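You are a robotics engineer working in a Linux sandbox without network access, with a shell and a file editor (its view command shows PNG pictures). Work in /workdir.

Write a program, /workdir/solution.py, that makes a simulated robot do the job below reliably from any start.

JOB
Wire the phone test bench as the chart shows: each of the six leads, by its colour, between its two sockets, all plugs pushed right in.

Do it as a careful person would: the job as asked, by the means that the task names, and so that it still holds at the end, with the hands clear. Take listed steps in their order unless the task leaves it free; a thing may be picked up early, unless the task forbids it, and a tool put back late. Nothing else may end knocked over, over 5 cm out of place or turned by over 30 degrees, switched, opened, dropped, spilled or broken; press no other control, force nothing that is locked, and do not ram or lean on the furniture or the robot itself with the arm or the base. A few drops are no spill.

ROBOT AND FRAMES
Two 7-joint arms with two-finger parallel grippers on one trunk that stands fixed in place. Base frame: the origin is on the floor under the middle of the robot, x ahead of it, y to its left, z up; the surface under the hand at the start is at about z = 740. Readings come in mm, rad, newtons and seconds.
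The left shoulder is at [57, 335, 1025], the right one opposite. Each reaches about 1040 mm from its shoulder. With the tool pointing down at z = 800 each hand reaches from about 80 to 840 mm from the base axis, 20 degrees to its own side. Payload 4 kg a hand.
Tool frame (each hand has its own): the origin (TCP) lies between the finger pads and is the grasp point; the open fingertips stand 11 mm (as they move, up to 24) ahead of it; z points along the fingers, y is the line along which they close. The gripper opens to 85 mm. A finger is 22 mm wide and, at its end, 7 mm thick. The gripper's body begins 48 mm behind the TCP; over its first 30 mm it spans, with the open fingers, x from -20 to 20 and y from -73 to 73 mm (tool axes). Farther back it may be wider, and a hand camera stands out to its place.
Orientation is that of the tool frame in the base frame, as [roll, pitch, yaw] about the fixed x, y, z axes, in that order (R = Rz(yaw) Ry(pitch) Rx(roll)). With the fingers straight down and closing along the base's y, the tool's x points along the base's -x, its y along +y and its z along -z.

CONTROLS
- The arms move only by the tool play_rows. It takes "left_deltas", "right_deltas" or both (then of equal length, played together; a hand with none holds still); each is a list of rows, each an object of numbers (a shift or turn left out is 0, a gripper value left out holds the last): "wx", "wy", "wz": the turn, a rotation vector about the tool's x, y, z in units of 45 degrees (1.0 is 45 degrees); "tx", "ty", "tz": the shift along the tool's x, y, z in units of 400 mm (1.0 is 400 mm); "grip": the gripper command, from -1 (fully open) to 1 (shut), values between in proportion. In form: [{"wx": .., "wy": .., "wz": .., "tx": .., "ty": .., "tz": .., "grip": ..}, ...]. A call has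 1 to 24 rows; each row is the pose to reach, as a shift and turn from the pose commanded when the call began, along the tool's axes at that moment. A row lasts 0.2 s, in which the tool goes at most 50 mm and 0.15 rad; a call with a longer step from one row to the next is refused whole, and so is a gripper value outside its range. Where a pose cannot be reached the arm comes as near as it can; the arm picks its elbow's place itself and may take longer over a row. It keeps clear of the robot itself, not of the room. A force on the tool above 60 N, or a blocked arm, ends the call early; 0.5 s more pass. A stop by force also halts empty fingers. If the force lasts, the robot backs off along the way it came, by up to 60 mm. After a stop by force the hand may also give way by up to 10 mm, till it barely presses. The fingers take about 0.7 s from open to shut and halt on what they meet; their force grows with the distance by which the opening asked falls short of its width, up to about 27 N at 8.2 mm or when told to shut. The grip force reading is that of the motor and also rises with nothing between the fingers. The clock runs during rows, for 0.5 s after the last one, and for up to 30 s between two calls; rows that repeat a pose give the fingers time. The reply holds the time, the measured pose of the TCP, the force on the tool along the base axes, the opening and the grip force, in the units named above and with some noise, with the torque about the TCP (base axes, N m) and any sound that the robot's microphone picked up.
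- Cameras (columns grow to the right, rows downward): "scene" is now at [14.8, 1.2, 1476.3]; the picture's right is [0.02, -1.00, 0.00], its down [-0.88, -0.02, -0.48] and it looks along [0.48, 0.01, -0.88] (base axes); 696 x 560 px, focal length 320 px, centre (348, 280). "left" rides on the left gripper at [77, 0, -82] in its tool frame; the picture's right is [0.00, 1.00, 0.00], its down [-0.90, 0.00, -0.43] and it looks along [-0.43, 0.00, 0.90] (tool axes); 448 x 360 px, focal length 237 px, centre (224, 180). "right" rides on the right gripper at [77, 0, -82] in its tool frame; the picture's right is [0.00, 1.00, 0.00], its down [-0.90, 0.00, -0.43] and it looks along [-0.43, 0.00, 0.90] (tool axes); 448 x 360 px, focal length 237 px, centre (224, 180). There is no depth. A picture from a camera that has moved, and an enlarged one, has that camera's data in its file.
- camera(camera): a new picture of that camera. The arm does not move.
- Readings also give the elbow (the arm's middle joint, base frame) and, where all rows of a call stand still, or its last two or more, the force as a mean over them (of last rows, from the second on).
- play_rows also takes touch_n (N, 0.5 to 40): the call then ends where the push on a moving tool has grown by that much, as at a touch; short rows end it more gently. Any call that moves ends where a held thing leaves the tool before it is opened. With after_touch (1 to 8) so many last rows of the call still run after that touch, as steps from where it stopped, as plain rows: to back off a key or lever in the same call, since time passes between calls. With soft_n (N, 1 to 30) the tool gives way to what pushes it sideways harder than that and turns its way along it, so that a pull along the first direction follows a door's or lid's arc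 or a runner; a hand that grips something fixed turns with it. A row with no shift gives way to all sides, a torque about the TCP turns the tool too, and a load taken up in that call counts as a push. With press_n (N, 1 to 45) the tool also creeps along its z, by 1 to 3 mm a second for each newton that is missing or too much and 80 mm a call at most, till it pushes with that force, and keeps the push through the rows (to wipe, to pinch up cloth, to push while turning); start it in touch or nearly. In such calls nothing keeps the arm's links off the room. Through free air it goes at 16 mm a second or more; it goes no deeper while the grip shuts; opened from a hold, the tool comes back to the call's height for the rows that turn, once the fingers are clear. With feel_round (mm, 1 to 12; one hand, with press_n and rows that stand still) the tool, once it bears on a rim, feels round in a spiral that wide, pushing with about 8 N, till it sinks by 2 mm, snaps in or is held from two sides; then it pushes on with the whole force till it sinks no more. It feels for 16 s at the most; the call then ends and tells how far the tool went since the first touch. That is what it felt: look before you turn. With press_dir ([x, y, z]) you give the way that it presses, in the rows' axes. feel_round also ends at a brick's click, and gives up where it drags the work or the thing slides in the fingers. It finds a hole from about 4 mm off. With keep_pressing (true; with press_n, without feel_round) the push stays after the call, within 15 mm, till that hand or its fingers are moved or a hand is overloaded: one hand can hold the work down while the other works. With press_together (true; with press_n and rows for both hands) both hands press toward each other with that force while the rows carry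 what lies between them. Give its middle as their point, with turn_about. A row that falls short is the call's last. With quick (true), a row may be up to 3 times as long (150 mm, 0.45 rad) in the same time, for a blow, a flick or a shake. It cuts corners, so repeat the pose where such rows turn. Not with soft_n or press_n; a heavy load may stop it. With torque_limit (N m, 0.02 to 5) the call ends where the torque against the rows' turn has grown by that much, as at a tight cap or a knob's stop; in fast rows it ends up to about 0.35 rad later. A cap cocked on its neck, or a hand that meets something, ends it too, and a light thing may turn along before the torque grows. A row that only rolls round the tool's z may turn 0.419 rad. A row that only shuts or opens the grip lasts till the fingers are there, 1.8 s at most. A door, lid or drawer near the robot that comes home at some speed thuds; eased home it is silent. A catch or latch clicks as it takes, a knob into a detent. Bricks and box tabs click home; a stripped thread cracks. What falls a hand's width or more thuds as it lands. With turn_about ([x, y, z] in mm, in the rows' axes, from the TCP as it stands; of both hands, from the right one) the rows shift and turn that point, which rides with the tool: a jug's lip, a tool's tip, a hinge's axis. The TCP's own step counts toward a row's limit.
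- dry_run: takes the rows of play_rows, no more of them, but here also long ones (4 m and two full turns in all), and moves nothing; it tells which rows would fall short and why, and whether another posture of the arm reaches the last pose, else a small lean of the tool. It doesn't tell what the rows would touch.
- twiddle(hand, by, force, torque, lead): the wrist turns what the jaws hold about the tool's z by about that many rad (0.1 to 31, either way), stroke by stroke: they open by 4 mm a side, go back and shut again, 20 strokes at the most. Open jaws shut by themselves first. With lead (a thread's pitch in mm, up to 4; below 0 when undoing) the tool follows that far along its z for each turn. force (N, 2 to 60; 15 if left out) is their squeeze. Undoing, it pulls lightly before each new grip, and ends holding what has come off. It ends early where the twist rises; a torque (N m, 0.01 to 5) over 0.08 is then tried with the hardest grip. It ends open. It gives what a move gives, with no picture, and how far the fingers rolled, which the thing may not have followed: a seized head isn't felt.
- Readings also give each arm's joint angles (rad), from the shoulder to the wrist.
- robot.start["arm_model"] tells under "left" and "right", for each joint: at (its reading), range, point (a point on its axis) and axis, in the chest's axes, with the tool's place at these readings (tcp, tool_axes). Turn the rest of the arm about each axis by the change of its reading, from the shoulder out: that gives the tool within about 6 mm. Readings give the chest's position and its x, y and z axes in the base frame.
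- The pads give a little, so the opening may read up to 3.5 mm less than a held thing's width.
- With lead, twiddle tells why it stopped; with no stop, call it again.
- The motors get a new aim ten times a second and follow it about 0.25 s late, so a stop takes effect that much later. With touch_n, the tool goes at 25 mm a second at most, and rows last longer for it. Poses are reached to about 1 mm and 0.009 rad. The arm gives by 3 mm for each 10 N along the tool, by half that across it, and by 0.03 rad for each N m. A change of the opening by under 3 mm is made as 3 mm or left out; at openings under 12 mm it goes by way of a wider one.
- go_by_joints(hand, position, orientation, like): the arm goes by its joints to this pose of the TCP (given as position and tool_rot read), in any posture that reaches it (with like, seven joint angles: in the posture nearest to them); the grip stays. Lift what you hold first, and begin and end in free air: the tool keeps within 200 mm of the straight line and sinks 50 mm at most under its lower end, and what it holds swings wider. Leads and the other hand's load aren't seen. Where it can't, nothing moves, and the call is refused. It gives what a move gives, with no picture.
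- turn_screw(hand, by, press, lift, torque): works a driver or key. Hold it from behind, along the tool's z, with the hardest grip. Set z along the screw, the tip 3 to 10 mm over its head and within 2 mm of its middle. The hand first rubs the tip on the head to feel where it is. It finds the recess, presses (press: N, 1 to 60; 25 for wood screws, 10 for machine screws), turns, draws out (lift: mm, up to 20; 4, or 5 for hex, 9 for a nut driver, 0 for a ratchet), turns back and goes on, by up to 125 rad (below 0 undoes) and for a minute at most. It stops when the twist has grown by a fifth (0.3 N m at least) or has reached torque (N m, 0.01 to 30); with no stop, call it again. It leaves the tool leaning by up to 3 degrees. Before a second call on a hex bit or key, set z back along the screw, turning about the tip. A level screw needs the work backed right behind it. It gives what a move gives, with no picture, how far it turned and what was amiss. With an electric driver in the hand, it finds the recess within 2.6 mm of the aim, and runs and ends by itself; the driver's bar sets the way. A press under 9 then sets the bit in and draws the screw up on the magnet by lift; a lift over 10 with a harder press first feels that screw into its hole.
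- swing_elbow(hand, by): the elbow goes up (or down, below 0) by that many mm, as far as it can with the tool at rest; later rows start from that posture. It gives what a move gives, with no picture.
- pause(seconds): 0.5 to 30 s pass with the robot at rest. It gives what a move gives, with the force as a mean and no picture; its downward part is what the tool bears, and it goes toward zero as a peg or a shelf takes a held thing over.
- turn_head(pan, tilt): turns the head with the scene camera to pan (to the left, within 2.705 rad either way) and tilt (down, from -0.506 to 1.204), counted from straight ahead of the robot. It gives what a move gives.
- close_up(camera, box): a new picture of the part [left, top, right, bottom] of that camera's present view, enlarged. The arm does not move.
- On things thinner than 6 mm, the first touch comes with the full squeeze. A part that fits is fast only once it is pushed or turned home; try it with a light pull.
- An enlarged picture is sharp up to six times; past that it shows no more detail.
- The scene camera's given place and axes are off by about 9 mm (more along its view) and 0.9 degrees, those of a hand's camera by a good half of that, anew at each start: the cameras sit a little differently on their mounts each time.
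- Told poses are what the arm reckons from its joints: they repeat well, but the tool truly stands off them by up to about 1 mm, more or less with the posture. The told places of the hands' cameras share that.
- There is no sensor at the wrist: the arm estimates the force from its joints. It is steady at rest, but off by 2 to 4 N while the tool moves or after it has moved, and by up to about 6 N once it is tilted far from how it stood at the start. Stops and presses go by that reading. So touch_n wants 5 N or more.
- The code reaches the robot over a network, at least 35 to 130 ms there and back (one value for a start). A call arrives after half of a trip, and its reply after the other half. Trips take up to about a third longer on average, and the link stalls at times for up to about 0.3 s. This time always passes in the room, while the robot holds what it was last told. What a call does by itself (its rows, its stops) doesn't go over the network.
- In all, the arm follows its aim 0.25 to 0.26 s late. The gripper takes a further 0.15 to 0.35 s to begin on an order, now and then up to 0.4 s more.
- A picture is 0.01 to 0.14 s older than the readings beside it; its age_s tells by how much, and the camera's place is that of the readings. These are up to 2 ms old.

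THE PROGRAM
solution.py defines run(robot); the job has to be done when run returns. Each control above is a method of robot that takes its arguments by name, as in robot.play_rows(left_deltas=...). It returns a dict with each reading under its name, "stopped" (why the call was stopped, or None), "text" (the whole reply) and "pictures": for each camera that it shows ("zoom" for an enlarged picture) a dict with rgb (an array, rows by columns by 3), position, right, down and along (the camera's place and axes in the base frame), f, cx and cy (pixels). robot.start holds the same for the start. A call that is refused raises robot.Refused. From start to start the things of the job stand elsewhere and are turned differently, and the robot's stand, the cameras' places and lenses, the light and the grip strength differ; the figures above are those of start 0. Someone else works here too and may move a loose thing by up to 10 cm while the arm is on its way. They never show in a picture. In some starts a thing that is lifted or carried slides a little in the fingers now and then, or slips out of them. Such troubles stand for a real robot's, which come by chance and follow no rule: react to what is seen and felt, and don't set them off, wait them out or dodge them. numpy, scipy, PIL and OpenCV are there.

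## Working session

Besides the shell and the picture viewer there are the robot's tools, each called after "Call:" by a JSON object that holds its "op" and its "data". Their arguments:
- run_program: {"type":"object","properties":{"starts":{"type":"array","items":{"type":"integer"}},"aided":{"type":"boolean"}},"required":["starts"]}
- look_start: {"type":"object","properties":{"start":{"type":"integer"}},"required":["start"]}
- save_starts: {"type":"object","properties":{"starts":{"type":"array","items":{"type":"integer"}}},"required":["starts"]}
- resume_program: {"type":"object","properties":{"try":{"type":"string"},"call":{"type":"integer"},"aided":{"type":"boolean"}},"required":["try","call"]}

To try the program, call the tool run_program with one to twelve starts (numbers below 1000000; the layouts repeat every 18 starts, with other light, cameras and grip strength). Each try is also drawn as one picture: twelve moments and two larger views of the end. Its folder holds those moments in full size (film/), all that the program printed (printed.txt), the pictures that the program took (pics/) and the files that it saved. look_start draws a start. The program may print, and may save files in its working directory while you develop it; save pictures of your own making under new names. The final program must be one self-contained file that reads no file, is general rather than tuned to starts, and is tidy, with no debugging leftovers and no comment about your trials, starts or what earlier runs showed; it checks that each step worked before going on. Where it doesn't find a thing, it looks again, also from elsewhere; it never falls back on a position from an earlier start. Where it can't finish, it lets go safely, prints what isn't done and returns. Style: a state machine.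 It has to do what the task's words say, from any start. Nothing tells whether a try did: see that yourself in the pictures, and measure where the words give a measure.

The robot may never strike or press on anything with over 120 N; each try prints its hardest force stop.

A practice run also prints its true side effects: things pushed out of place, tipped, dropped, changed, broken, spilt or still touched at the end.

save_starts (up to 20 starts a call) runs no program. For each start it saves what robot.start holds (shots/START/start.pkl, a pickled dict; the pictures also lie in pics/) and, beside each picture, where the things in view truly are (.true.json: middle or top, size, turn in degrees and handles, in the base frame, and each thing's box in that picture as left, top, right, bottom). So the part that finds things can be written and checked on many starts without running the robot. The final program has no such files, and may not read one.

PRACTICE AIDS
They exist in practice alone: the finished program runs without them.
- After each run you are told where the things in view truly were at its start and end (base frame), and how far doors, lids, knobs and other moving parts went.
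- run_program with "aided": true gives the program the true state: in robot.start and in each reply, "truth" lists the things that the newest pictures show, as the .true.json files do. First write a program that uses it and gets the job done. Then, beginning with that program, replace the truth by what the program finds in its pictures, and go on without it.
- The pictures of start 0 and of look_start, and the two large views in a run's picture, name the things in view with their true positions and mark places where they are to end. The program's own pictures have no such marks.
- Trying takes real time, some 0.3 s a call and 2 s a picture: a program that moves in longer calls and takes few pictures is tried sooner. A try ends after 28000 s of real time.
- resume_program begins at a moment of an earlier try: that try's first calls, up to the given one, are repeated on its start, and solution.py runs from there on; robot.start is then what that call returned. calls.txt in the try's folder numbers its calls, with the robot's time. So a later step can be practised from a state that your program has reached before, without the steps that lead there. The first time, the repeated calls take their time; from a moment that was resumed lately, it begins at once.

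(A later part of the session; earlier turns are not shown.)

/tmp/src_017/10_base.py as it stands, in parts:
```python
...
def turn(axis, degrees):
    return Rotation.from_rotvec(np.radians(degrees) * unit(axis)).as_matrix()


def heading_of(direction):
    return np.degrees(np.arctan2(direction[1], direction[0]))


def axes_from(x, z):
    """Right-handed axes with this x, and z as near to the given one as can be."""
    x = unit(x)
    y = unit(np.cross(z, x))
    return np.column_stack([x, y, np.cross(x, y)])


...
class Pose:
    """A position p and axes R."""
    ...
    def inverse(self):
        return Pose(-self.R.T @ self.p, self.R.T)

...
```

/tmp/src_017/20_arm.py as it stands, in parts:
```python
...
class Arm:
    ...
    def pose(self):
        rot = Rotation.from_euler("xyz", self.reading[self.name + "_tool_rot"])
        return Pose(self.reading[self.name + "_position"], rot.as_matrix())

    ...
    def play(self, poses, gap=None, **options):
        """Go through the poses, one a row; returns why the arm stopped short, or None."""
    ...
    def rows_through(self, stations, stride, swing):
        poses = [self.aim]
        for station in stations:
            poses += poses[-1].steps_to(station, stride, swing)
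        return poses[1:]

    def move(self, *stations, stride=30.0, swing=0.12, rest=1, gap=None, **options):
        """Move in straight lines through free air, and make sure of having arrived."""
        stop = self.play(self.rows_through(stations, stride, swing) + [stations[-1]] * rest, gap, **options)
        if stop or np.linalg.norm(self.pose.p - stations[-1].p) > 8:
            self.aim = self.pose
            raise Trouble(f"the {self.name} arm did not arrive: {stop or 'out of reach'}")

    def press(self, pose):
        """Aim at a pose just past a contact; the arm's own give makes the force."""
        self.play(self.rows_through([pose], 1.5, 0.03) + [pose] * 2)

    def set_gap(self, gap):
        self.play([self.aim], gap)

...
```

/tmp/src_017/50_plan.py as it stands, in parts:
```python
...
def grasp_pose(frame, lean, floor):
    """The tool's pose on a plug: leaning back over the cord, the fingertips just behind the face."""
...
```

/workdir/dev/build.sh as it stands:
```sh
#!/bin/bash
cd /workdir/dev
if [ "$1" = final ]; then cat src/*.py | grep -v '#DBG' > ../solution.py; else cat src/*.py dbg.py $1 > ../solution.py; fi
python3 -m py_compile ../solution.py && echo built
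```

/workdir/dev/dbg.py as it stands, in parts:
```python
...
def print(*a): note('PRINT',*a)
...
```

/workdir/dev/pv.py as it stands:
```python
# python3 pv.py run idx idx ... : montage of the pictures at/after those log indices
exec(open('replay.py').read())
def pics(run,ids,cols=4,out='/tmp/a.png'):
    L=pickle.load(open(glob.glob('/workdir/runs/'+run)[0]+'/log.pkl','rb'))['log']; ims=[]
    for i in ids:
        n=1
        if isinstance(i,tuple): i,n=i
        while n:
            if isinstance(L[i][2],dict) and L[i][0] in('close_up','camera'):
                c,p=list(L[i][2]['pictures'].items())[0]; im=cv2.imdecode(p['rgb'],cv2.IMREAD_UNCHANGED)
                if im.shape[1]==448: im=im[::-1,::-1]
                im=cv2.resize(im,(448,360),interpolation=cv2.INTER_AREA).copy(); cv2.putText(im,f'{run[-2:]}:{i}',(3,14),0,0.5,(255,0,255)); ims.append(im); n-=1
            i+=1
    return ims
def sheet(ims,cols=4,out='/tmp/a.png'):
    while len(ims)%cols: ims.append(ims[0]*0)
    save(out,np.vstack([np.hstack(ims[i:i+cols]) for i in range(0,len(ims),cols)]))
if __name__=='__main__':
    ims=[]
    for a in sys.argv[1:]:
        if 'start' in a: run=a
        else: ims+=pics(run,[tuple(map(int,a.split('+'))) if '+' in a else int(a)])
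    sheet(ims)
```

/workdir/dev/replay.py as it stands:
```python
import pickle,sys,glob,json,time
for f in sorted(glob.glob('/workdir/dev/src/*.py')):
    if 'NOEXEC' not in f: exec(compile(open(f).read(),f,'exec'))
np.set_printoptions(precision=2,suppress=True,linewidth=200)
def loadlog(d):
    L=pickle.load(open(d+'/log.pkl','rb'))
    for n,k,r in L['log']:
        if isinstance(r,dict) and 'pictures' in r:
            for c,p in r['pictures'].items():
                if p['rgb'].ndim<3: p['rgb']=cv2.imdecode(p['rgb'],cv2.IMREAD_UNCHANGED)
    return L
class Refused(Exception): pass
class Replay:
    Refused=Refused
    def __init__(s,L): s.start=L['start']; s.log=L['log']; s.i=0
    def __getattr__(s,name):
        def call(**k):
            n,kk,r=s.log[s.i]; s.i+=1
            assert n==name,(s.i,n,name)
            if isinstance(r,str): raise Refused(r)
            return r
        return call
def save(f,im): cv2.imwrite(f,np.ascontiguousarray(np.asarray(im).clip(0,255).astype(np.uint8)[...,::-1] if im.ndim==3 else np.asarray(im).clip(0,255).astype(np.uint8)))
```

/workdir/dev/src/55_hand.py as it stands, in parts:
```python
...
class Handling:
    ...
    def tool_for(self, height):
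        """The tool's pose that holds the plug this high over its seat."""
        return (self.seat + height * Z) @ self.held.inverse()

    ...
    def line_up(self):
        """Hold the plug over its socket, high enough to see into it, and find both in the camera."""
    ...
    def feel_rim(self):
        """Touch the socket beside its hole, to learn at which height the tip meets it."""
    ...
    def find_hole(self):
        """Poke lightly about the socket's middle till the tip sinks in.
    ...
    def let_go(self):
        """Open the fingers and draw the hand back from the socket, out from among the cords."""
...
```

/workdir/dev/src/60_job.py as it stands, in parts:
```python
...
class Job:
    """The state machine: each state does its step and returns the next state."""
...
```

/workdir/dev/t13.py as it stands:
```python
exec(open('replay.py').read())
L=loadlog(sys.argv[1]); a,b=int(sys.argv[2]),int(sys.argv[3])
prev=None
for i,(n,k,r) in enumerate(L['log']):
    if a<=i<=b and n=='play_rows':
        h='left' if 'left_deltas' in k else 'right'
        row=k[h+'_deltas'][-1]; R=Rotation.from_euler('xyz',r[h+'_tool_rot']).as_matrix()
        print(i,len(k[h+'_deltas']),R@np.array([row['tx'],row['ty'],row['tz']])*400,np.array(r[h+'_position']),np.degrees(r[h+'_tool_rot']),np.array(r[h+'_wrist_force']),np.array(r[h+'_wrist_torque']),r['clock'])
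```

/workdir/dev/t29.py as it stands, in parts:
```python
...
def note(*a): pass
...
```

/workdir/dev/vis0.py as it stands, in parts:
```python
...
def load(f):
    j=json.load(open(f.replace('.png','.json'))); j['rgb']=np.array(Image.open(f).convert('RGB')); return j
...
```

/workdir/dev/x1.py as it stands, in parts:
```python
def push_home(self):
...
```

```bash
cd /workdir/dev; cat > t33.py <<'E'
import sys,glob,re,pickle,numpy as np
from scipy.spatial.transform import Rotation
out=[]
for d in sorted(sum([glob.glob(f'/workdir/runs/{a}*') for a in sys.argv[1:]],[])):
    L=pickle.load(open(d+'/log.pkl','rb'))['log']
    for i,(n,k,r) in enumerate(L):
        if n=='play_rows' and isinstance(r,dict) and 'snap' in str(r.get('heard')):
            h='left' if 'left_deltas' in k else 'right'
            gap=r[h+'_finger_gap']
            R=Rotation.from_euler('xyz',r[h+'_tool_rot']).as_matrix()
            yaw=np.degrees(np.arctan2(R[1,2],R[0,2]))
            F=[L[j][2][h+'_wrist_force'][2] for j in range(i-4,i) if L[j][0]=='play_rows']
            p=np.array(r[h+'_position'])
            out.append((round(gap,1),round(yaw),max(F),h[0],round(p[1]),d[-11:],i,r[h+'_finger_force']))
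B=[o for o in out if o[0]<12]; V=[o for o in out if 12<o[0]<13.2]
for name,S in(('flat',B),('bevel/usbc',V)):
    print(name)
    for yaw in sorted(set(int(5*round(o[1]/5)) for o in S)):
        T=[o for o in S if int(5*round(o[1]/5))==yaw]
        print(yaw,len(T),sorted(round(o[2]) for o in T) if name=='flat' else [(o[0],round(o[2]),o[3],o[4],o[7]) for o in T])
E
python3 t33.py 013 014 015 016 017
```

```text
flat
-50 3 [13, 15, 17]
-25 4 [13, 15, 17, 18]
0 83 [12, 12, 13, 13, 13, 13, 14, 14, 14, 14, 14, 14, 14, 14, 14, 14, 14, 15, 15, 15, 15, 15, 15, 15, 15, 15, 15, 15, 15, 15, 15, 15, 15, 15, 16, 16, 16, 16, 16, 16, 16, 16, 16, 16, 16, 16, 16, 16, 16, 16, 17, 17, 17, 17, 17, 17, 17, 17, 17, 17, 17, 17, 17, 17, 17, 17, 17, 17, 18, 18, 18, 18, 18, 19, 19, 19, 19, 20, 20, 20, 23, 28, 31]
25 7 [14, 14, 15, 15, 15, 15, 19]
50 4 [14, 15, 17, 18]
90 1 [16]
bevel/usbc
0 22 [(13.1, 17, 'r', -268, 34.6), (12.7, 16, 'r', -318, 42.7), (12.7, 18, 'r', -319, 43.2), (12.7, 18, 'r', -264, 42.9), (13.0, 17, 'r', -315, 40.8), (12.9, 27, 'l', -12, 39.0), (12.9, 18, 'r', -273, 38.6), (12.8, 15, 'r', -369, 29.9), (12.8, 16, 'r', -369, 29.4), (12.7, 15, 'r', -318, 24.9), (12.7, 27, 'r', 207, 25.0), (12.8, 15, 'r', -419, 29.7), (12.9, 24, 'r', -272, 30.8), (12.9, 15, 'r', -369, 30.7), (12.9, 17, 'l', 285, 30.4), (12.9, 28, 'l', 285, 30.6), (12.9, 26, 'l', 285, 30.8), (12.8, 12, 'r', -419, 31.4), (12.7, 16, 'r', -319, 33.3), (12.7, 25, 'l', -266, 34.2), (12.8, 17, 'l', -11, 30.9), (12.8, 19, 'r', 157, 30.6)]
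20 1 [(12.8, 15, 'r', -16, 35.7)]
25 3 [(12.8, 15, 'l', 187, 29.7), (12.8, 17, 'l', 138, 29.8), (12.7, 17, 'l', 236, 34.0)]
45 4 [(12.7, 15, 'l', 156, 42.7), (12.8, 19, 'l', 193, 29.5), (12.7, 15, 'l', 194, 43.1), (13.0, 18, 'r', -327, 40.7)]
50 1 [(12.8, 22, 'r', -328, 30.3)]
70 2 [(12.8, 15, 'l', 240, 34.6), (12.8, 15, 'l', 228, 35.7)]
```

```bash
cd /workdir/dev; cat > x2.py <<'E'

def _release(job):
    h=job.handling; arm=h.arm; pin=h.shape.pin
    home=Pose(np.r_[(arm.pose@h.held).p[:2],h.seat.p[2]],axes_from(-Z,-X))
    frame=Pose(np.zeros(3),np.eye(3)); g=grasp_pose(frame,45,-4.7); nominal=g.inverse()
    seat=lambda yaw: Pose(home.p,turn(Z,yaw)@home.R)
    side=45*arm.side
    roll=round(heading_of(-h.seat.R[:,2])/45)*45+h.roll     # the plug's turn in the socket
    note('EXP start',arm.name,roll,h.held.p,nominal.p)
    rng=np.random.default_rng(int(arm.pose.p[0]*10))
    trials=[(b,y,e) for e in (0,-4,4,-2,2) for b,y in ((45,0),(45,side),(0,side),(0,0),(45,0))]
    tipf=Pose(pin*X,np.eye(3)); mid=Pose(-12*X,np.eye(3))
    def remedy():
        base=h.held; order=rng.permutation(6)
        arm.press(h.tool_for(h.height-9)); note('  R base',round(h.height,1),arm.force-h.unloaded)
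        for i in order:
            if arm.snapped: break
            ax,deg=[(Y,4),(Y,-4),(Z,2.5),(Z,-2.5),(X,20),(X,-20)][i]
            rim=Pose((h.height)*X,np.eye(3))
            H=h.height
            h.held=base@rim@Pose(np.zeros(3),turn(ax,deg))@rim.inverse()
            arm.press(h.tool_for(H-9)); note('  R','XYZ'[int(np.argmax(ax))],deg,round(H,1),round(h.height,1),arm.force-h.unloaded,arm.snapped)
            h.held=base
            if not arm.snapped: arm.press(h.tool_for(h.height-9)); note('  R back',round(h.height,1),arm.force-h.unloaded,arm.snapped)
    def push():
        give=np.zeros(3); prof=[]
        for height in np.arange(1,-14,-1.5):
            arm.play(arm.rows_through([h.tool_for(height)+give],2,0.1)+[h.tool_for(height)+give])
            force=arm.force-h.unloaded; prof.append(f'{h.height:.1f}@{force[2]:.0f}'+'*'*arm.snapped)
            if arm.snapped or force[2]>(14 if h.height>6.2 else 19): break
            give+=0.2*(force-np.clip(force,-2.5,2.5))*(1,1,0)
        note('  P',' '.join(prof),(h.seat.inverse()@arm.pose@h.held).p,force)
    for b,y,e in trials:
        gy=0 if (roll-b)%90==0 else side
        arm.move(h.tool_for(h.height),stride=3)
        arm.set_gap(20)
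        arm.move(seat(gy)@mid@Pose(np.zeros(3),turn(Y,e))@mid.inverse()@nominal.inverse(),stride=4,swing=0.1,rest=2)
        arm.set_gap(0)
        note('T bevel',b,'yaw',y,'err',e,'gap',arm.gap,'call',len(arm.robot.log))
        h.roll=45*(arm.gap>12); h.held=nominal; h.seat=seat(gy); h.way_back=h.way_back[:5]
        arm.move(arm.aim+(pin+10)*Z,stride=3)
        h.seat=seat(y); roll=y+h.roll
        h.line_up(); h.feel_rim(); h.find_hole()
        push()
        if not arm.snapped: remedy()
        if not arm.snapped: h.push_home()
        arm.press(h.tool_for(h.height-3))
    h.let_go()
    return None
Job.release=_release
def _choose(job,_c=Job.choose):
    job.colour='red'; return _c(job)
Job.choose=_choose
def _recover(job): return None
Job.recover=_recover
E
./build.sh x2.py; cp -r src /tmp/src_019
```

```text
built
```

Call:
{"op": "run_program", "data": {"starts": [22,26,19]}}

```text
start 22: the program ran to its end; ended at 1041 s after 707 calls; force stops 0; side effects: none; picture: runs/019_start22/film.png
truly, at the start (base frame, mm): black lead middle [367.0, -35.0, 743.0]; black plug middle [354.0, 284.0, 745.0], turned -2.0 degrees; black plug middle [378.0, -355.0, 745.0], turned -178.0 degrees; green lead middle [367.0, 194.0, 743.0]; green plug middle [396.0, 341.0, 745.0], turned -11.0 degrees; green plug middle [337.0, 48.0, 745.0], turned 170.0 degrees; white lead middle [400.0, -238.0, 742.0]; white plug middle [394.0, -46.0, 744.0], turned 1.0 degrees; white plug middle [403.0, -430.0, 744.0], turned -179.0 degrees; red lead middle [485.0, 191.0, 743.0]; red plug middle [521.0, 346.0, 745.0], turned -13.0 degrees; red plug middle [447.0, 36.0, 745.0], turned 167.0 degrees; blue lead middle [473.0, -308.0, 742.0]; blue plug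 middle [436.0, -135.0, 744.0], turned 12.0 degrees; blue plug middle [507.0, -480.0, 744.0], turned -168.0 degrees; yellow lead middle [494.0, -32.0, 742.0]
truly, at the end (base frame, mm): black lead middle [367.0, -35.0, 743.0]; black plug middle [354.0, 284.0, 745.0], turned -2.0 degrees; black plug middle [378.0, -355.0, 745.0], turned -178.0 degrees; green lead middle [367.0, 194.0, 743.0]; green plug middle [396.0, 341.0, 745.0], turned -11.0 degrees; green plug middle [337.0, 48.0, 745.0], turned 170.0 degrees; white lead middle [400.0, -238.0, 742.0]; white plug middle [394.0, -46.0, 744.0], turned 1.0 degrees; white plug middle [403.0, -430.0, 744.0], turned -179.0 degrees; red lead middle [549.0, -14.0, 772.0]; red plug middle [436.0, 89.0, 746.0], turned 54.0 degrees; red plug middle [578.0, -113.0, 793.0], turned 103.0 degrees; blue lead middle [473.0, -308.0, 742.0]; blue plug middle [436.0, -135.0, 744.0], turned 12.0 degrees; blue plug middle [507.0, -480.0, 744.0], turned -168.0 degrees; yellow lead middle [494.0, -32.0, 742.0]

start 26: the program ran to its end; ended at 953 s after 599 calls; force stops 0; side effects: none; picture: runs/019_start26/film.png
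truly, at the start (base frame, mm): black lead middle [342.0, -43.0, 742.0]; black plug middle [368.0, 275.0, 745.0], turned -5.0 degrees; black plug middle [312.0, -362.0, 745.0], turned 175.0 degrees; green lead middle [321.0, 272.0, 743.0]; green plug middle [309.0, 421.0, 745.0], turned 4.0 degrees; green plug middle [331.0, 122.0, 745.0], turned -176.0 degrees; white lead middle [383.0, -177.0, 743.0]; white plug middle [360.0, 13.0, 744.0], turned 7.0 degrees; white plug middle [423.0, -364.0, 744.0], turned -159.0 degrees; red lead middle [404.0, 289.0, 743.0]; red plug middle [428.0, 446.0, 745.0], turned -9.0 degrees; red plug middle [378.0, 131.0, 745.0], turned 171.0 degrees; blue lead middle [396.0, -258.0, 742.0]; blue plug middle [392.0, -85.0, 744.0], turned 13.0 degrees; blue plug middle [390.0, -432.0, 744.0], turned -177.0 degrees; yellow lead middle [417.0, -25.0, 742.0]
truly, at the end (base frame, mm): black lead middle [342.0, -43.0, 742.0]; black plug middle [367.0, 275.0, 745.0], turned -7.0 degrees; black plug middle [312.0, -362.0, 745.0], turned 175.0 degrees; green lead middle [321.0, 272.0, 743.0]; green plug middle [309.0, 421.0, 745.0], turned 4.0 degrees; green plug middle [331.0, 122.0, 745.0], turned -176.0 degrees; white lead middle [383.0, -177.0, 743.0]; white plug middle [360.0, 13.0, 744.0], turned 7.0 degrees; white plug middle [423.0, -364.0, 744.0], turned -159.0 degrees; red lead middle [498.0, 117.0, 763.0]; red plug middle [391.0, 227.0, 747.0], turned 36.0 degrees; red plug middle [558.0, 35.0, 792.0], turned 131.0 degrees; blue lead middle [396.0, -258.0, 742.0]; blue plug middle [392.0, -85.0, 744.0], turned 13.0 degrees; blue plug middle [390.0, -432.0, 744.0], turned -177.0 degrees; yellow lead middle [417.0, -25.0, 742.0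]

start 19: the program ran to its end; ended at 1006 s after 666 calls; force stops 0; side effects: none; picture: runs/019_start19/film.png
truly, at the start (base frame, mm): black lead middle [306.0, -31.0, 742.0]; black plug middle [286.0, 287.0, 745.0], turned 3.0 degrees; black plug middle [322.0, -350.0, 745.0], turned -177.0 degrees; green lead middle [345.0, 116.0, 743.0]; green plug middle [344.0, 266.0, 745.0], turned 0.0 degrees; green plug middle [344.0, -33.0, 745.0], turned 180.0 degrees; white lead middle [460.0, -323.0, 742.0]; white plug middle [454.0, -132.0, 744.0], turned 1.0 degrees; white plug middle [463.0, -515.0, 744.0], turned -179.0 degrees; red lead middle [438.0, 175.0, 743.0]; red plug middle [414.0, 332.0, 745.0], turned 8.0 degrees; red plug middle [461.0, 17.0, 745.0], turned -172.0 degrees; blue lead middle [385.0, -310.0, 742.0]; blue plug middle [381.0, -133.0, 744.0], turned 1.0 degrees; blue plug middle [386.0, -485.0, 744.0], turned -179.0 degrees; yellow lead middle [430.0, -91.0, 742.0]
truly, at the end (base frame, mm): black lead middle [306.0, -31.0, 742.0]; black plug middle [286.0, 287.0, 745.0], turned 3.0 degrees; black plug middle [322.0, -350.0, 745.0], turned -177.0 degrees; green lead middle [345.0, 116.0, 743.0]; green plug middle [344.0, 266.0, 745.0], turned 0.0 degrees; green plug middle [344.0, -33.0, 745.0], turned 180.0 degrees; white lead middle [460.0, -323.0, 742.0]; white plug middle [454.0, -132.0, 744.0], turned 1.0 degrees; white plug middle [463.0, -515.0, 744.0], turned -179.0 degrees; red lead middle [488.0, 16.0, 803.0]; red plug middle [514.0, 69.0, 831.0], turned 90.0 degrees; red plug middle [409.0, -91.0, 746.0], turned 150.0 degrees; blue lead middle [385.0, -310.0, 742.0]; blue plug middle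 [381.0, -133.0, 744.0], turned 1.0 degrees; blue plug middle [386.0, -485.0, 744.0], turned -179.0 degrees; yellow lead middle [430.0, -91.0, 742.0]
```

```bash
cd /workdir/dev; cat > t34.py <<'E'
import sys,glob,re
for d in sorted(glob.glob(f'/workdir/runs/{sys.argv[1]}*')):
    print('#',d[-7:]); out=None
    for l in open(d+'/notes.txt'):
        w=l.split(); v=re.findall(r'-?\d+\.?\d*',l)
        if l.startswith('T '):
            if out: print(out)
            out=f'b{v[0]} y{v[1]} e{v[2]} g{v[3]}'.ljust(20)
        elif out is None: continue
        elif l.startswith('  hold'): out+=f' h{float(v[0]):.1f}'
        elif l.startswith('  rim'): out+=f' rim{float(v[0]):.1f}'
        elif l.startswith('  found'): out+=f' f({v[0]},{v[1]};{v[2]})'
        elif l.startswith('  tilt'): out+=f' t{v[0]}'
        elif l.startswith('  P '):
            P=[x for x in w if '@' in x]; out+=' | '+' '.join(P[-4:])+f' d({float(v[-5]):.1f},{float(v[-4]):.1f})'
        elif l.startswith('  R '): out+=' R:'+(f'{w[1]}{w[2]}>{w[4]}' if w[1] in 'XYZ' else f'{w[1]}>{w[2]}')+f'@{float(v[-1]):.0f}'+'*'*(w[-1]=='True')
        elif l.startswith(('TROUBLE','Traceback')) or 'Error' in l: out+=' !'+l.strip()
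        elif l.startswith('  push') and w[-1]=='True': out+='+'
    print(out)
E
python3 t34.py 019
```

```text
# start19
b45 y0 e0 g12.8      h-1.2 rim0.9 f(0,0.0;0.1) | 4.7@14 4.4@16 3.9@18 -0.3@13* d(0.2,-0.5)
b45 y-45 e0 g12.8    h-1.0 rim0.7 f(-0.8,0.9;-0.9) | 4.5@14 4.2@15 3.9@16 -0.2@14* d(0.0,0.1)
b0 y-45 e0 g11.2     h-0.3 rim0.3 f(-0.8,0.9;-0.8) | 5.2@11 4.9@12 4.5@14 0.0@11* d(0.0,0.2)
b0 y0 e0 g11.2       h-0.3 rim0.6 f(0,0.0;-0.0) | 5.0@12 4.6@14 4.2@15 0.3@11* d(0.0,0.3)
b45 y0 e0 g12.8      h0.0 rim0.8 f(0,0.0;-0.4) | 5.2@16 4.8@18 4.1@19 3.7@21 d(0.3,-0.4) R:base>-0.2@10
b45 y0 e-4 g12.8     h-0.4 rim1.2 f(1.5,0.0;1.0) | 6.9@13 6.9@16 d(0.4,-0.1) R:base>6.1@16 R:Z-2.5>6.0@17 R:back>4.9@15 R:X20>3.7@12 R:back>-0.2@10*
b45 y-45 e-4 g12.8   h0.3 rim1.1 f(0.8,0.9;1.0) | 7.1@10 6.9@12 6.9@13 6.8@15 d(-0.2,-0.7) R:base>6.8@14 R:X20>6.4@13 R:back>6.2@13 R:Z2.5>6.3@14 R:back>6.1@14 R:Y-4>6.2@14 R:back>4.7@11 R:X-20>4.2@12 R:back>0.0@7*
b0 y-45 e-4 g11.2    h0.3 rim0.7 f(2.3,0.9;1.0) | 7.2@10 7.1@11 7.2@14 7.1@16 d(0.1,-0.3) R:base>7.1@14 R:Y-4>7.0@14 R:back>5.3@9 R:X-20>4.4@9 R:back>0.4@6*
b0 y0 e-4 g11.2      h0.1 rim0.8 f(1.5,0.0;0.8) | 7.6@10 7.4@12 7.4@13 7.3@16 d(-0.4,-0.5) R:base>7.2@13 R:X-20>6.3@10 R:back>5.9@11 R:Y4>4.8@9 R:back>4.4@11 R:Z-2.5>4.4@12 R:back>4.5@12 R:Y-4>4.5@12 R:back>4.2@9 R:Z2.5>4.0@11 R:back>3.9@12 R:X20>0.4@6*
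b45 y0 e-4 g12.8     h0.3 rim1.1 f(1.5,0.0;0.3) | 6.6@8 6.6@11 6.7@12 6.6@15 d(-0.1,-0.2) R:base>6.5@14 R:Y-4>6.7@14 R:back>5.0@10 R:X20>4.4@9 R:back>4.1@10 R:Z2.5>4.1@12 R:back>3.9@11 R:Z-2.5>4.2@12 R:back>2.8@9 R:X-20>0.2@9*
b45 y0 e4 g12.8      h0.7 rim0.5 f(0,0.0;-3.1) t-3.4 | 4.8@15 4.6@17 4.2@18 0.1@15* d(-0.2,-0.4)
b45 y-45 e4 g12.8    h1.2 rim0.2 f(-0.8,0.9;-3.9) t-4.9 | 5.2@13 4.7@14 4.5@15 0.2@13* d(-0.0,-0.3)
b0 y-45 e4 g11.2     h1.7 rim0.2 f(-1.5,0.0;-4.2) t-5.6 | 5.4@12 4.9@15 4.5@16 0.4@12* d(0.1,-0.2)
b0 y0 e4 g11.2       h1.2 rim0.2 f(0,0.0;-3.1) t-3.5 | 4.9@14 4.6@16 4.2@17 0.2@13* d(0.1,-0.0)
b45 y0 e4 g12.8      h1.0 rim3.7 f(0,0.0;-3.7) t-4.6 | 1.4@13 1.3@15 0.8@16 -3.4@14* d(-1.0,-0.5)
b45 y0 e-2 g12.8     h1.6 rim0.6 f(1.5,0.0;-0.9) | 4.9@14 4.5@16 4.3@18 3.9@20 d(-0.2,-0.2) R:base>0.1@9
b45 y-45 e-2 g12.8   h1.5 rim3.6 f(0,0.0;-3.3) t-3.9 | 13.1@18 d(-0.6,-1.2) R:base>13.1@13 R:X-20>12.9@11 R:back>12.7@11 R:Y-4>13.0@12 R:back>12.9@12 R:X20>12.8@10 R:back>12.9@11 R:Y4>12.7@11 R:back>12.8@11 R:Z-2.5>12.9@10 R:back>12.9@10 R:Z2.5>12.8@10 R:back>12.7@11 h-3.5 t-5 h0.3 t10 h-0.6 !TROUBLE the red plug does not snap into supply plus 663
# start22
b45 y0 e0 g12.8      h0.5 rim0.6 f(0,0.0;-0.2) | 6.7@9 6.7@12 6.7@14 6.7@16 d(-0.3,-0.7) R:base>6.6@15 R:Z-2.5>6.5@14 R:back>6.1@13 R:Y-4>5.1@12 R:back>4.7@14 R:X-20>4.4@14 R:back>4.2@14 R:Z2.5>4.3@14 R:back>4.1@11 R:X20>3.5@12 R:back>3.4@14 R:Y4>3.0@13 R:back>2.6@14+
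b45 y45 e0 g12.8     h-1.5 rim0.7 f(0,0.0;-0.3) | 4.8@11 4.1@15 4.0@16 0.1@13* d(0.1,0.4)
b0 y45 e0 g11.1      h-0.0 rim0.4 f(0,0.0;-0.1) | 4.4@13 4.1@15 3.9@16 0.0@11* d(0.1,0.0)
b0 y0 e0 g11.1       h0.5 rim0.5 f(0,0.0;0.1) | 5.0@9 4.3@13 4.0@15 -0.3@10* d(-0.6,-0.4)
b45 y0 e0 g12.8      h-0.0 rim0.5 f(0,0.0;-0.4) | 4.6@12 4.5@13 4.2@15 0.1@11* d(-0.3,-0.2)
b45 y0 e-4 g12.8     h-0.5 rim0.7 f(1.5,0.0;1.1) | 5.0@13 4.3@14 3.8@16 -0.2@13* d(0.1,-1.7)
b45 y45 e-4 g12.8    h-0.2 rim0.3 f(0.8,-0.9;0.9) | 6.7@10 6.8@10 6.7@14 6.7@15 d(0.1,-0.5) R:base>6.7@14 R:Z2.5>6.6@14 R:back>6.0@14 R:X20>4.8@12 R:back>4.4@14 R:Y-4>4.2@15 R:back>3.7@12 R:Y4>3.5@16 R:back>-0.3@8*
b0 y45 e-4 g11.1     h0.3 rim0.6 f(1.5,0.0;1.2) | 6.9@8 6.8@10 6.8@12 6.7@14 d(-0.2,-0.5) R:base>6.8@11 R:Z2.5>6.9@12 R:back>6.7@13 R:X20>6.1@10 R:back>5.9@12 R:X-20>5.3@12 R:back>5.0@12 R:Z-2.5>5.0@14 R:back>4.9@12 R:Y-4>5.0@12 R:back>4.1@12 R:Y4>3.6@9 R:back>3.4@12+++
b0 y0 e-4 g11.1      h0.5 rim0.4 f(3.0,0.0;0.6) | 6.7@11 6.7@13 6.8@15 d(0.4,-0.1) R:base>6.7@15 R:Y4>4.5@12 R:back>4.1@15 R:Z-2.5>4.1@17 R:back>4.0@15 R:X-20>4.3@15 R:back>0.1@8*
b45 y0 e-4 g12.8     h0.8 rim0.2 f(3.0,0.0;0.7) | 6.9@12 6.8@14 6.8@15 d(0.1,-0.6) R:base>6.8@15 R:X-20>5.0@12 R:back>4.3@15 R:X20>-0.0@8*
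b45 y0 e4 g12.8      h1.2 rim-0.1 f(0,0.0;-3.5) t-4.2 | 5.0@12 4.9@12 4.5@14 0.5@12* d(-0.1,-0.3)
b45 y45 e4 g12.8     h1.2 rim-0.2 f(-2.3,-0.9;-5.7) t-8.3 | 9.2@14 9.2@16 d(-0.0,-0.2) R:base>9.2@15 R:Z-2.5>8.6@14 R:back>8.5@13 R:X-20>7.5@14 R:back>7.2@15 R:Z2.5>7.1@14 R:back>7.2@14 R:Y4>6.1@12 R:back>6.2@14 R:X20>2.2@7*
b0 y45 e4 g11.1      h1.0 rim0.6 f(0,0.0;-2.5) t-2.3 | 5.2@12 4.5@16 4.4@16 0.0@15* d(0.4,0.2)
b0 y0 e4 g11.1       h2.0 rim-0.4 f(-2.3,0.9;-4.2) t-5.6 | 5.3@11 5.2@12 4.8@13 0.5@10* d(0.2,-0.3)
b45 y0 e4 g12.8      h1.5 rim0.1 f(-2.3,0.9;-4.8) t-6.7 | 7.4@10 7.4@12 7.2@14 6.9@16 d(0.7,-0.2) R:base>6.8@14 R:Y4>4.9@11 R:back>4.9@15 R:X20>4.2@12 R:back>0.5@10*
b45 y0 e-2 g12.8     h2.0 rim-0.8 !TROUBLE the red plug does not enter meter in 703
# start26
b45 y0 e0 g12.7      h-1.0 rim1.1 f(1.5,0.0;1.0) | 4.7@13 4.3@14 3.9@16 -0.1@10* d(-0.2,-0.2)
b45 y45 e0 g12.7     h-1.0 rim0.6 f(0,0.0;-1.2) | 5.1@12 4.5@14 4.1@15 -0.1@11* d(-0.1,0.2)
b0 y45 e0 g10.8      h0.7 rim-0.2 f(0,0.0;-1.6) | 5.2@10 4.6@12 4.2@14 -0.0@9* d(-0.2,0.0)
b0 y0 e0 g11.2       h0.2 rim0.9 f(1.5,0.0;0.1) | 4.7@11 4.6@13 4.0@15 -0.1@11* d(-0.4,0.1)
b45 y0 e0 g12.7      h-0.1 rim0.6 f(1.5,0.0;-0.1) | 4.9@15 4.6@15 4.0@17 -0.0@11* d(-0.1,-0.1)
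b45 y0 e-4 g12.7     h-0.7 rim0.9 f(3.0,0.0;0.8) | 6.7@12 6.5@15 d(-0.1,-0.3) R:base>6.1@17 R:Z-2.5>5.3@17 R:back>4.2@17 R:X20>-0.0@8*
b45 y45 e-4 g12.7    h0.8 rim-0.1 f(3.0,0.0;-0.2) | 8.0@12 7.9@15 d(-0.0,-0.1) R:base>7.8@14 R:X-20>6.9@15 R:back>6.5@14 R:Z2.5>6.2@15 R:back>6.5@14 R:Y-4>6.5@15 R:back>4.3@11 R:Y4>3.5@15 R:back>-0.2@11*
b0 y45 e-4 g10.8     h0.8 rim-0.4 f(1.5,0.0;-0.6) | 6.7@10 6.7@14 6.7@15 d(0.1,-0.3) R:base>6.6@17 R:Z2.5>6.7@17 R:back>6.6@16 R:X-20>5.9@16 R:back>5.6@15 R:Z-2.5>5.5@18 R:back>5.3@17 R:X20>5.0@16 R:back>4.7@16 R:Y-4>4.5@17 R:back>3.6@14 R:Y4>1.8@10 R:back>-0.3@13*
b0 y0 e-4 g11.2      h1.1 rim0.3 f(3.0,0.0;0.6) | 6.8@12 6.8@15 d(0.0,-0.0) R:base>6.4@17 R:Y-4>6.3@17 R:back>4.1@12 R:Z-2.5>4.1@15 R:back>0.1@8*
b45 y0 e-4 g12.7     h0.5 rim0.9 f(3.0,0.0;1.0) | 6.6@12 6.5@13 6.3@16 d(0.1,-0.1) R:base>4.5@13 R:X-20>0.1@7*
b45 y0 e4 g12.7      h1.0 rim0.3 f(0,0.0;-4.4) t-6.0 | 5.5@13 5.2@14 4.9@16 4.8@20 d(-0.0,-0.3) R:base>0.6@10
b45 y45 e4 g12.7     h1.3 rim-0.4 f(-1.5,0.0;-5.2) t-7.4 | 7.6@11 7.6@14 d(-0.1,-0.5) R:base>7.7@16 R:Y4>5.3@9 R:back>5.4@14 R:Z2.5>5.5@14 R:back>5.4@12 R:Z-2.5>5.1@13 R:back>5.0@14 R:X-20>2.7@9 R:back>0.8@10*
b0 y45 e4 g10.8      h1.5 rim-0.4 f(-1.5,0.0;-4.8) t-6.7 | 7.4@10 7.4@11 7.2@14 d(-0.1,-0.3) R:base>7.2@15 R:Z2.5>7.0@13 R:back>6.6@14 R:X-20>5.9@12 R:back>5.6@13 R:Y-4>5.7@15 R:back>4.7@13 R:X20>0.5@8*
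b0 y0 e4 g11.2       h2.2 rim3.6 f(0,0.0;-4.7) t-6.5 | 12.6@20 d(0.4,-0.9) R:base>12.5@15 R:Z-2.5>12.2@15 R:back>12.1@14 R:Y4>11.7@14 R:back>7.4@7 R:Y-4>3.6@9 R:back>1.3@10 R:Z2.5>1.2@13 R:back>0.7@13 R:X-20>-3.3@6*
b45 y0 e4 g12.7      h1.7 rim0.4 f(0,0.0;-3.3) t-3.9 | 8.2@8 7.9@12 7.5@13 7.2@15 d(-0.1,-1.7) R:base>7.1@12 R:Y4>6.6@10 R:back>6.0@13 R:Y-4>5.0@12 R:back>4.5@11 R:Z2.5>4.4@12 R:back>4.3@13 R:X20>4.2@13 R:back>4.1@12 R:X-20>4.1@12 R:back>4.1@11 R:Z-2.5>4.0@11 R:back>3.9@12+
b45 y0 e-2 g12.7     h2.5 rim3.8 f(0,0.0;-6.5) t-9.9 | 13.0@20 d(-0.0,-3.0) R:base>13.0@15 R:Y4>12.6@13 R:back>12.7@14 R:Z-2.5>13.0@14 R:back>12.8@14 R:X20>12.7@13 R:back>12.9@13 R:Y-4>13.2@13 R:back>13.0@13 R:Z2.5>12.6@14 R:back>12.9@14 R:X-20>13.0@12 R:back>12.8@14 h-3.0 t-5 h-0.2 t10 h-0.2 !TROUBLE the red plug does not snap into meter in 595
```

```bash
cd /workdir/dev; grep -h -B3 -A3 -E '^  rim 3\.' ../runs/019*/notes.txt ../runs/017_start20/notes.txt | cut -c1-150; grep -h '^  rim' ../runs/019*/notes.txt ../runs/01[67]*/notes.txt | awk '{print $2}' | sort -n | awk '{a[NR]=$1} END{for(i=1;i<=NR;i+=12) printf "%s ",a[i]; print ""; for(i=NR-14;i<=NR;i++) printf "%s ",a[i]}'
```

```text
T bevel 45 yaw 0 err 4 gap 12.8 call 570
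  hold [ 1.    0.36 -0.01 -0.06 -0.   -0.07] 0.23 12.8 [-3.6 -0.1 -0.5]
  socket [ 0.43 -0.03  0.  ] 0.96
  rim 3.69 [-3.2 -0.3  1.1]
  poke 4.0 2.5 [-3.1 -1.5  0.3]
  poke 6.5 4.6 [-3.2 -1.1  0.5]
  found 0 0.0 -3.7
--
T bevel 45 yaw -45 err -2 gap 12.8 call 627
  hold [ 1.53 -0.04 -0.   -0.01  0.02 -0.05] 0.35 12.8 [-2.   0.9 -0.3]
  socket [ 0.31 -0.15 -0.  ] 0.96
  rim 3.65 [-1.7  0.8  0.9]
  poke 4.0 2.2 [-1.5  0.   1.2]
  poke 6.5 3.3 [-4.   0.8  5.1]
  found 0 0.0 -3.3
--
T bevel 0 yaw 0 err 4 gap 11.2 call 488
  hold [ 2.25 -0.05  0.   -0.02 -0.   -0.09] 0.49 11.2 [ 5.6 -0.7  3.1]
  socket [ 0.4  -0.44  0.  ] 0.95
  rim 3.65 [ 3.9 -0.5  3.7]
  poke 4.0 2.6 [4.  0.1 3. ]
  poke 6.5 3.9 [ 2.  -0.9  5.1]
  found 0 0.0 -4.7
--
T bevel 45 yaw 0 err -2 gap 12.7 call 559
  hold [ 2.52  0.03  0.01  0.03 -0.01  0.21] 0.5 12.7 [3.6 1.6 2.5]
  socket [ 0.6  -0.27  0.  ] 0.95
  rim 3.75 [ 2.9 -0.4  3.7]
  poke 4.0 2.2 [ 3.2 -0.2  4.4]
  poke 6.5 3.86 [ 2.1 -0.2  6.1]
  found 0 0.0 -6.5
--
  lay [-173.3   359.36    5.  ] 0 0 746
  hold [ 0.16  0.02 -0.03  0.02 -0.03  0.03] 0.45 10.9 [-0.5  1.1  0.3]
  socket [0.13 0.2  0.  ] 0.31
  rim 3.68 [-1.  -0.3  1.7]
  poke 4.0 3.87 [ 1.5 -0.8  1.8]
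  poke 6.5 3.75 [-0.5 -0.8  6.1]
  found 0 0.0 -0.3
-1.87 -1.03 -0.68 -0.42 -0.34 -0.2 -0.1 0.06 0.21 0.33 0.47 0.56 0.67 0.81 1.15 3.65 
2.88 3.16 3.29 3.65 3.65 3.65 3.68 3.69 3.75 4.13 4.89 5.0 5.1 6.92 8.45 
```

```bash
cd /workdir/dev; grep -n '^T ' ../runs/019_start26/notes.txt | tail -3; grep -n '^T ' ../runs/019_start22/notes.txt | tail -1; tail -32 ../runs/019_start22/notes.txt | cut -c1-120 | head -24
```

```text
213:T bevel 0 yaw 0 err 4 gap 11.2 call 488
232:T bevel 45 yaw 0 err 4 gap 12.7 call 515
263:T bevel 45 yaw 0 err -2 gap 12.7 call 559
283:T bevel 45 yaw 0 err -2 gap 12.8 call 650
  found -2.3 0.9 -4.8
  tilt -6.7 12.8 12.1 [ 0.2 -1.5  3.5]
  P 7.4@10 7.4@12 7.2@14 6.9@16 [-6.94  0.71 -0.25] [-4.2  1.6 16.2]
  R base 6.8 [-3.7  1.4 14.5]
  R Y 4 6.8 4.9 [-3.9  2.2 11.3] False
  R back 4.9 [-2.5 -0.8 14.6] False
  R X 20 4.9 4.2 [-3.6  2.9 11.6] False
  R back 0.5 [ 0.3 -1.2  9.8] True
T bevel 45 yaw 0 err -2 gap 12.8 call 650
  hold [ 1.97  0.77 -0.02 -0.01 -0.01  0.  ] 0.52 12.8 [ 1.6  0.2 -1.8]
  socket [ 0.38 -0.18  0.  ] 0.95
  rim -0.78 [-0.8  1.7  2.4]
  poke 4.0 -0.66 [-1.3  0.6  6.1]
  poke 4.0 -0.56 [-0.7  0.3  4.1]
  poke 4.0 -0.66 [-0.6  1.   5.9]
  poke 4.0 -0.56 [-2.2  1.4  6.1]
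  poke 4.0 -0.56 [-2.1  0.3  5.2]
  poke 4.0 -0.76 [-2.9  0.7  6.8]
  poke 4.0 -0.76 [-2.2  1.1  5.7]
  poke 4.0 -0.46 [-2.4  0.8  6.1]
  poke 4.0 -0.46 [-0.7 -1.6  6.8]
  poke 4.0 -0.66 [-1.1  0.2  6.3]
  poke 4.0 -0.56 [-1.4  1.5  7.6]
  poke 4.0 -0.56 [-0.9 -0.1  5.5]
```

```bash
cd /workdir/runs; for d in 01[1-7]*; do echo -n "$d: "; grep -E '^== (green|unplug green|tug green)' $d/notes.txt | awk '{ if ($2=="green") printf "%s(%s%s c%s) ", $3, substr($5,1,1), $6, $7; else printf "%s ", $2}'; echo; done; grep -h -E '^== (unplug|tug)' 01[4-7]*/notes.txt | awk '{print $2,$3}' | sort | uniq -c
```

```text
011_start16: supply(l45 c2.0) earth(l45 c1.9) 
011_start7: supply(l45 c1.3) earth(l45 c1.9) 
012_start15: supply(l45 c1.9) earth(l45 c2.7) 
012_start16: supply(l45 c2.0) earth(l45 c1.9) 
012_start7: supply(l45 c1.3) earth(l45 c1.9) 
012_start9: supply(l45 c1.1) earth(l45 c1.7) 
013_start16: 
013_start7: supply(l45 c1.3) earth(l45 c1.9) 
014_start10: supply(l45 c1.3) earth(l45 c2.5) 
014_start13: supply(l45 c1.2) earth(l30 c3.4) 
014_start15: supply(l45 c1.6) earth(l45 c1.9) 
014_start16: supply(l45 c1.5) earth(l45 c2.5) 
014_start7: supply(l45 c1.3) earth(l37 c2.7) 
014_start8: earth(l45 c2.8) supply(l37 c2.3) 
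015_start13: 
016_start13: supply(l45 c1.1) earth(l30 c3.9) 
016_start16: supply(l45 c1.5) earth(l45 c2.6) 
016_start3: supply(l45 c1.2) earth(l45 c2.6) 
016_start5: earth(r45 c1.7) supply(l30 c2.7) 
017_start18: supply(l45 c2.0) earth(l45 c2.7) 
017_start19: earth(r45 c1.7) supply(l30 c2.6) 
017_start20: supply(l45 c1.3) earth(l45 c1.4) unplug unplug unplug unplug earth(l45 c1.4) unplug unplug supply(l30 c3.3) 
017_start22: supply(l45 c1.3) earth(l37 c2.6) 
017_start26: earth(l45 c2.8) supply(l45 c1.7) 
017_start27: supply(l45 c1.3) earth(l30 c2.7) 
      1 tug blue
      1 tug yellow
      5 unplug blue
      6 unplug green
      2 unplug red
```

```bash
cd /workdir/runs; for d in 016* 017_start18 017_start26 017_start27; do grep -B14 -E '^== unplug' $d/notes.txt | grep -E '^(  free|plugs|== |  lay)' | cut -c1-140 | sed "s/^/${d: -7} /"; done; grep -h -E '^(==|  free)' 016*/notes.txt 017*/notes.txt | grep -A1 -E '^== blue tester' | grep free
```

```text
_start5 plugs {'blue': [[-148.0, -363.0, 4.0, -140, 0.92]]}
_start5 == unplug blue call 309 531.7
_start5 plugs {'blue': [[-148.0, -363.0, 4.0, -140, 0.91]]}
_start5 == unplug blue call 352 618.1
_start5 plugs {'blue': [[-138.0, -114.0, 4.0, -160, 0.86]]}
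_start5 == unplug blue call 907 1499.1
start18 plugs {'blue': [[-125.0, -367.0, 4.0, -140, 0.89]]}
start18 == unplug blue call 366 659.7
start26 plugs {'blue': [[-102.0, -408.0, 4.0, -120, 0.93]]}
start26 == unplug blue call 368 657.6
start27 plugs {'red': [[-87.0, -26.0, 6.0, -125, 0.95]]}
start27 == unplug red call 190 366.9
  free [ -38.7  -394.42    4.45] -75 [-4.25  1.09]
  free [ -95.83 -297.74    4.45] -88 [12.76 28.5 ]
  free [-171.18 -348.87    4.45] -108 [28.7 28.7]
  free [-117.92 -330.31    4.45] -88 [28.87 28.87]
  free [-123.52 -375.41    4.45] -89 [27.43 27.43]
  free [ -55.68 -369.65    4.45] -78 [ 0.76 11.1 ]
  free [-113.26 -414.08    4.45] -112 [27.63 27.63]
  free [-125.76 -408.77    4.45] -115 [27.82 27.82]
```

```bash
cd /workdir/dev; sed -n '/== red supply plus/,/== unplug/p' ../runs/017_start20/notes.txt | head -14 | cut -c1-220; python3 t13.py ../runs/017_start20 108 120; python3 pv.py 017_start20 99 104+3 113 121
```

```text
== red supply plus left 30 3.9 [-169.12  189.7     5.5 ] 165 floor 0.8 call 103 194.1
  fine [-170.98  190.51    5.65] [-0.12  0.01  0.99] 0.9 moved [-1.86  0.81  0.15] flat 6.126732502271011 0.63
  grip 37 3.4 11.2 [-0.19  0.55  0.  ] 0.97 None [ 8.92  0.   31.36]
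  hold [ 0.17 -0.23 -0.    0.01 -0.03 -0.01] 0.36 10.9 [ 1.5 -0.6 -2.1]
PRINT    stopped 117 play_rows stopped in row 7 (left hand): the held thing left the tool; the commanded pose is now the measured one
PRINT the left arm did not arrive: stopped in row 7 (left hand): the held thing left the tool; the commanded pose is now the measured one
TROUBLE the left arm did not arrive: stopped in row 7 (left hand): the held thing left the tool; the commanded pose is now the measured one 117
  withdraw [ 0.08 -0.01  1.  ] None [-0.5 -1.8 -0.5]
plugs {'red': [[-126.0, 187.0, 6.0, -175, 0.93]]}
== unplug red call 124 229.2
== red supply plus left 30 2.6 [-109.58  261.21    5.5 ] 120 floor 0.8 call 174 327.5
  fine [-110.26  262.5     4.2 ] [ 0.   -0.05  1.  ] 0.93 moved [-0.68  1.29 -1.3 ] flat 4.201837325301881 0.93
  grip 30 2.7 10.9 [ 0.88 -0.19  0.  ] 0.96 None [ 9.52 -0.   31.69]
  hold [ 0.47 -0.3   0.02  0.06  0.02  0.  ] 0.38 10.9 [-0.5  0.9 -1.3]
109 2 [-11.9   23.84   0.02] [563.7 133.6 846.6] [179.97 -30.02 165.18] [ 1.1 -0.3 -1.6] [-0.09 -0.05  0.  ] 207.8
110 7 [ -3.12   0.05 -62.08] [561.  133.  784.1] [-179.91  -29.97  162.32] [ 1.  -1.5 -0.8] [0.03 0.05 0.15] 210.3
112 7 [ -0.21   0.53 -16.  ] [561.1 133.2 768.2] [-179.91  -29.97  162.32] [ 2.2 -0.1  0.4] [-0.21 -0.02  0.27] 212.4
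113 1 [0. 0. 0.] [561.  133.2 768.2] [-179.91  -29.97  162.32] [ 2.2 -0.3  0.6] [-0.2  -0.03  0.26] 213.6
114 7 [ 0.24 -0.49 50.  ] [561.  133.2 818.5] [-179.91  -29.97  162.32] [ 1.5 -0.6 -2.1] [ 0.    0.24 -0.27] 216.6
116 8 [31.93 -1.49 60.43] [604.6 117.6 853.5] [ 179.39   -4.53 -179.62] [ 0.2 -0.2 -1.3] [-0.05 -0.07 -0.03] 219.5
117 1 [0. 0. 0.] [604.6 117.9 853.2] [ 179.39   -4.53 -179.62] [-0.5 -1.1 -2.1] [ 0.09 -0.2  -0.01] 220.7
118 18 [ 7.11 -0.91 89.71] [611.7 116.6 943. ] [ 179.39   -4.53 -179.62] [-0.5 -1.8 -0.5] [-0.02 -0.17 -0.01] 224.9
```

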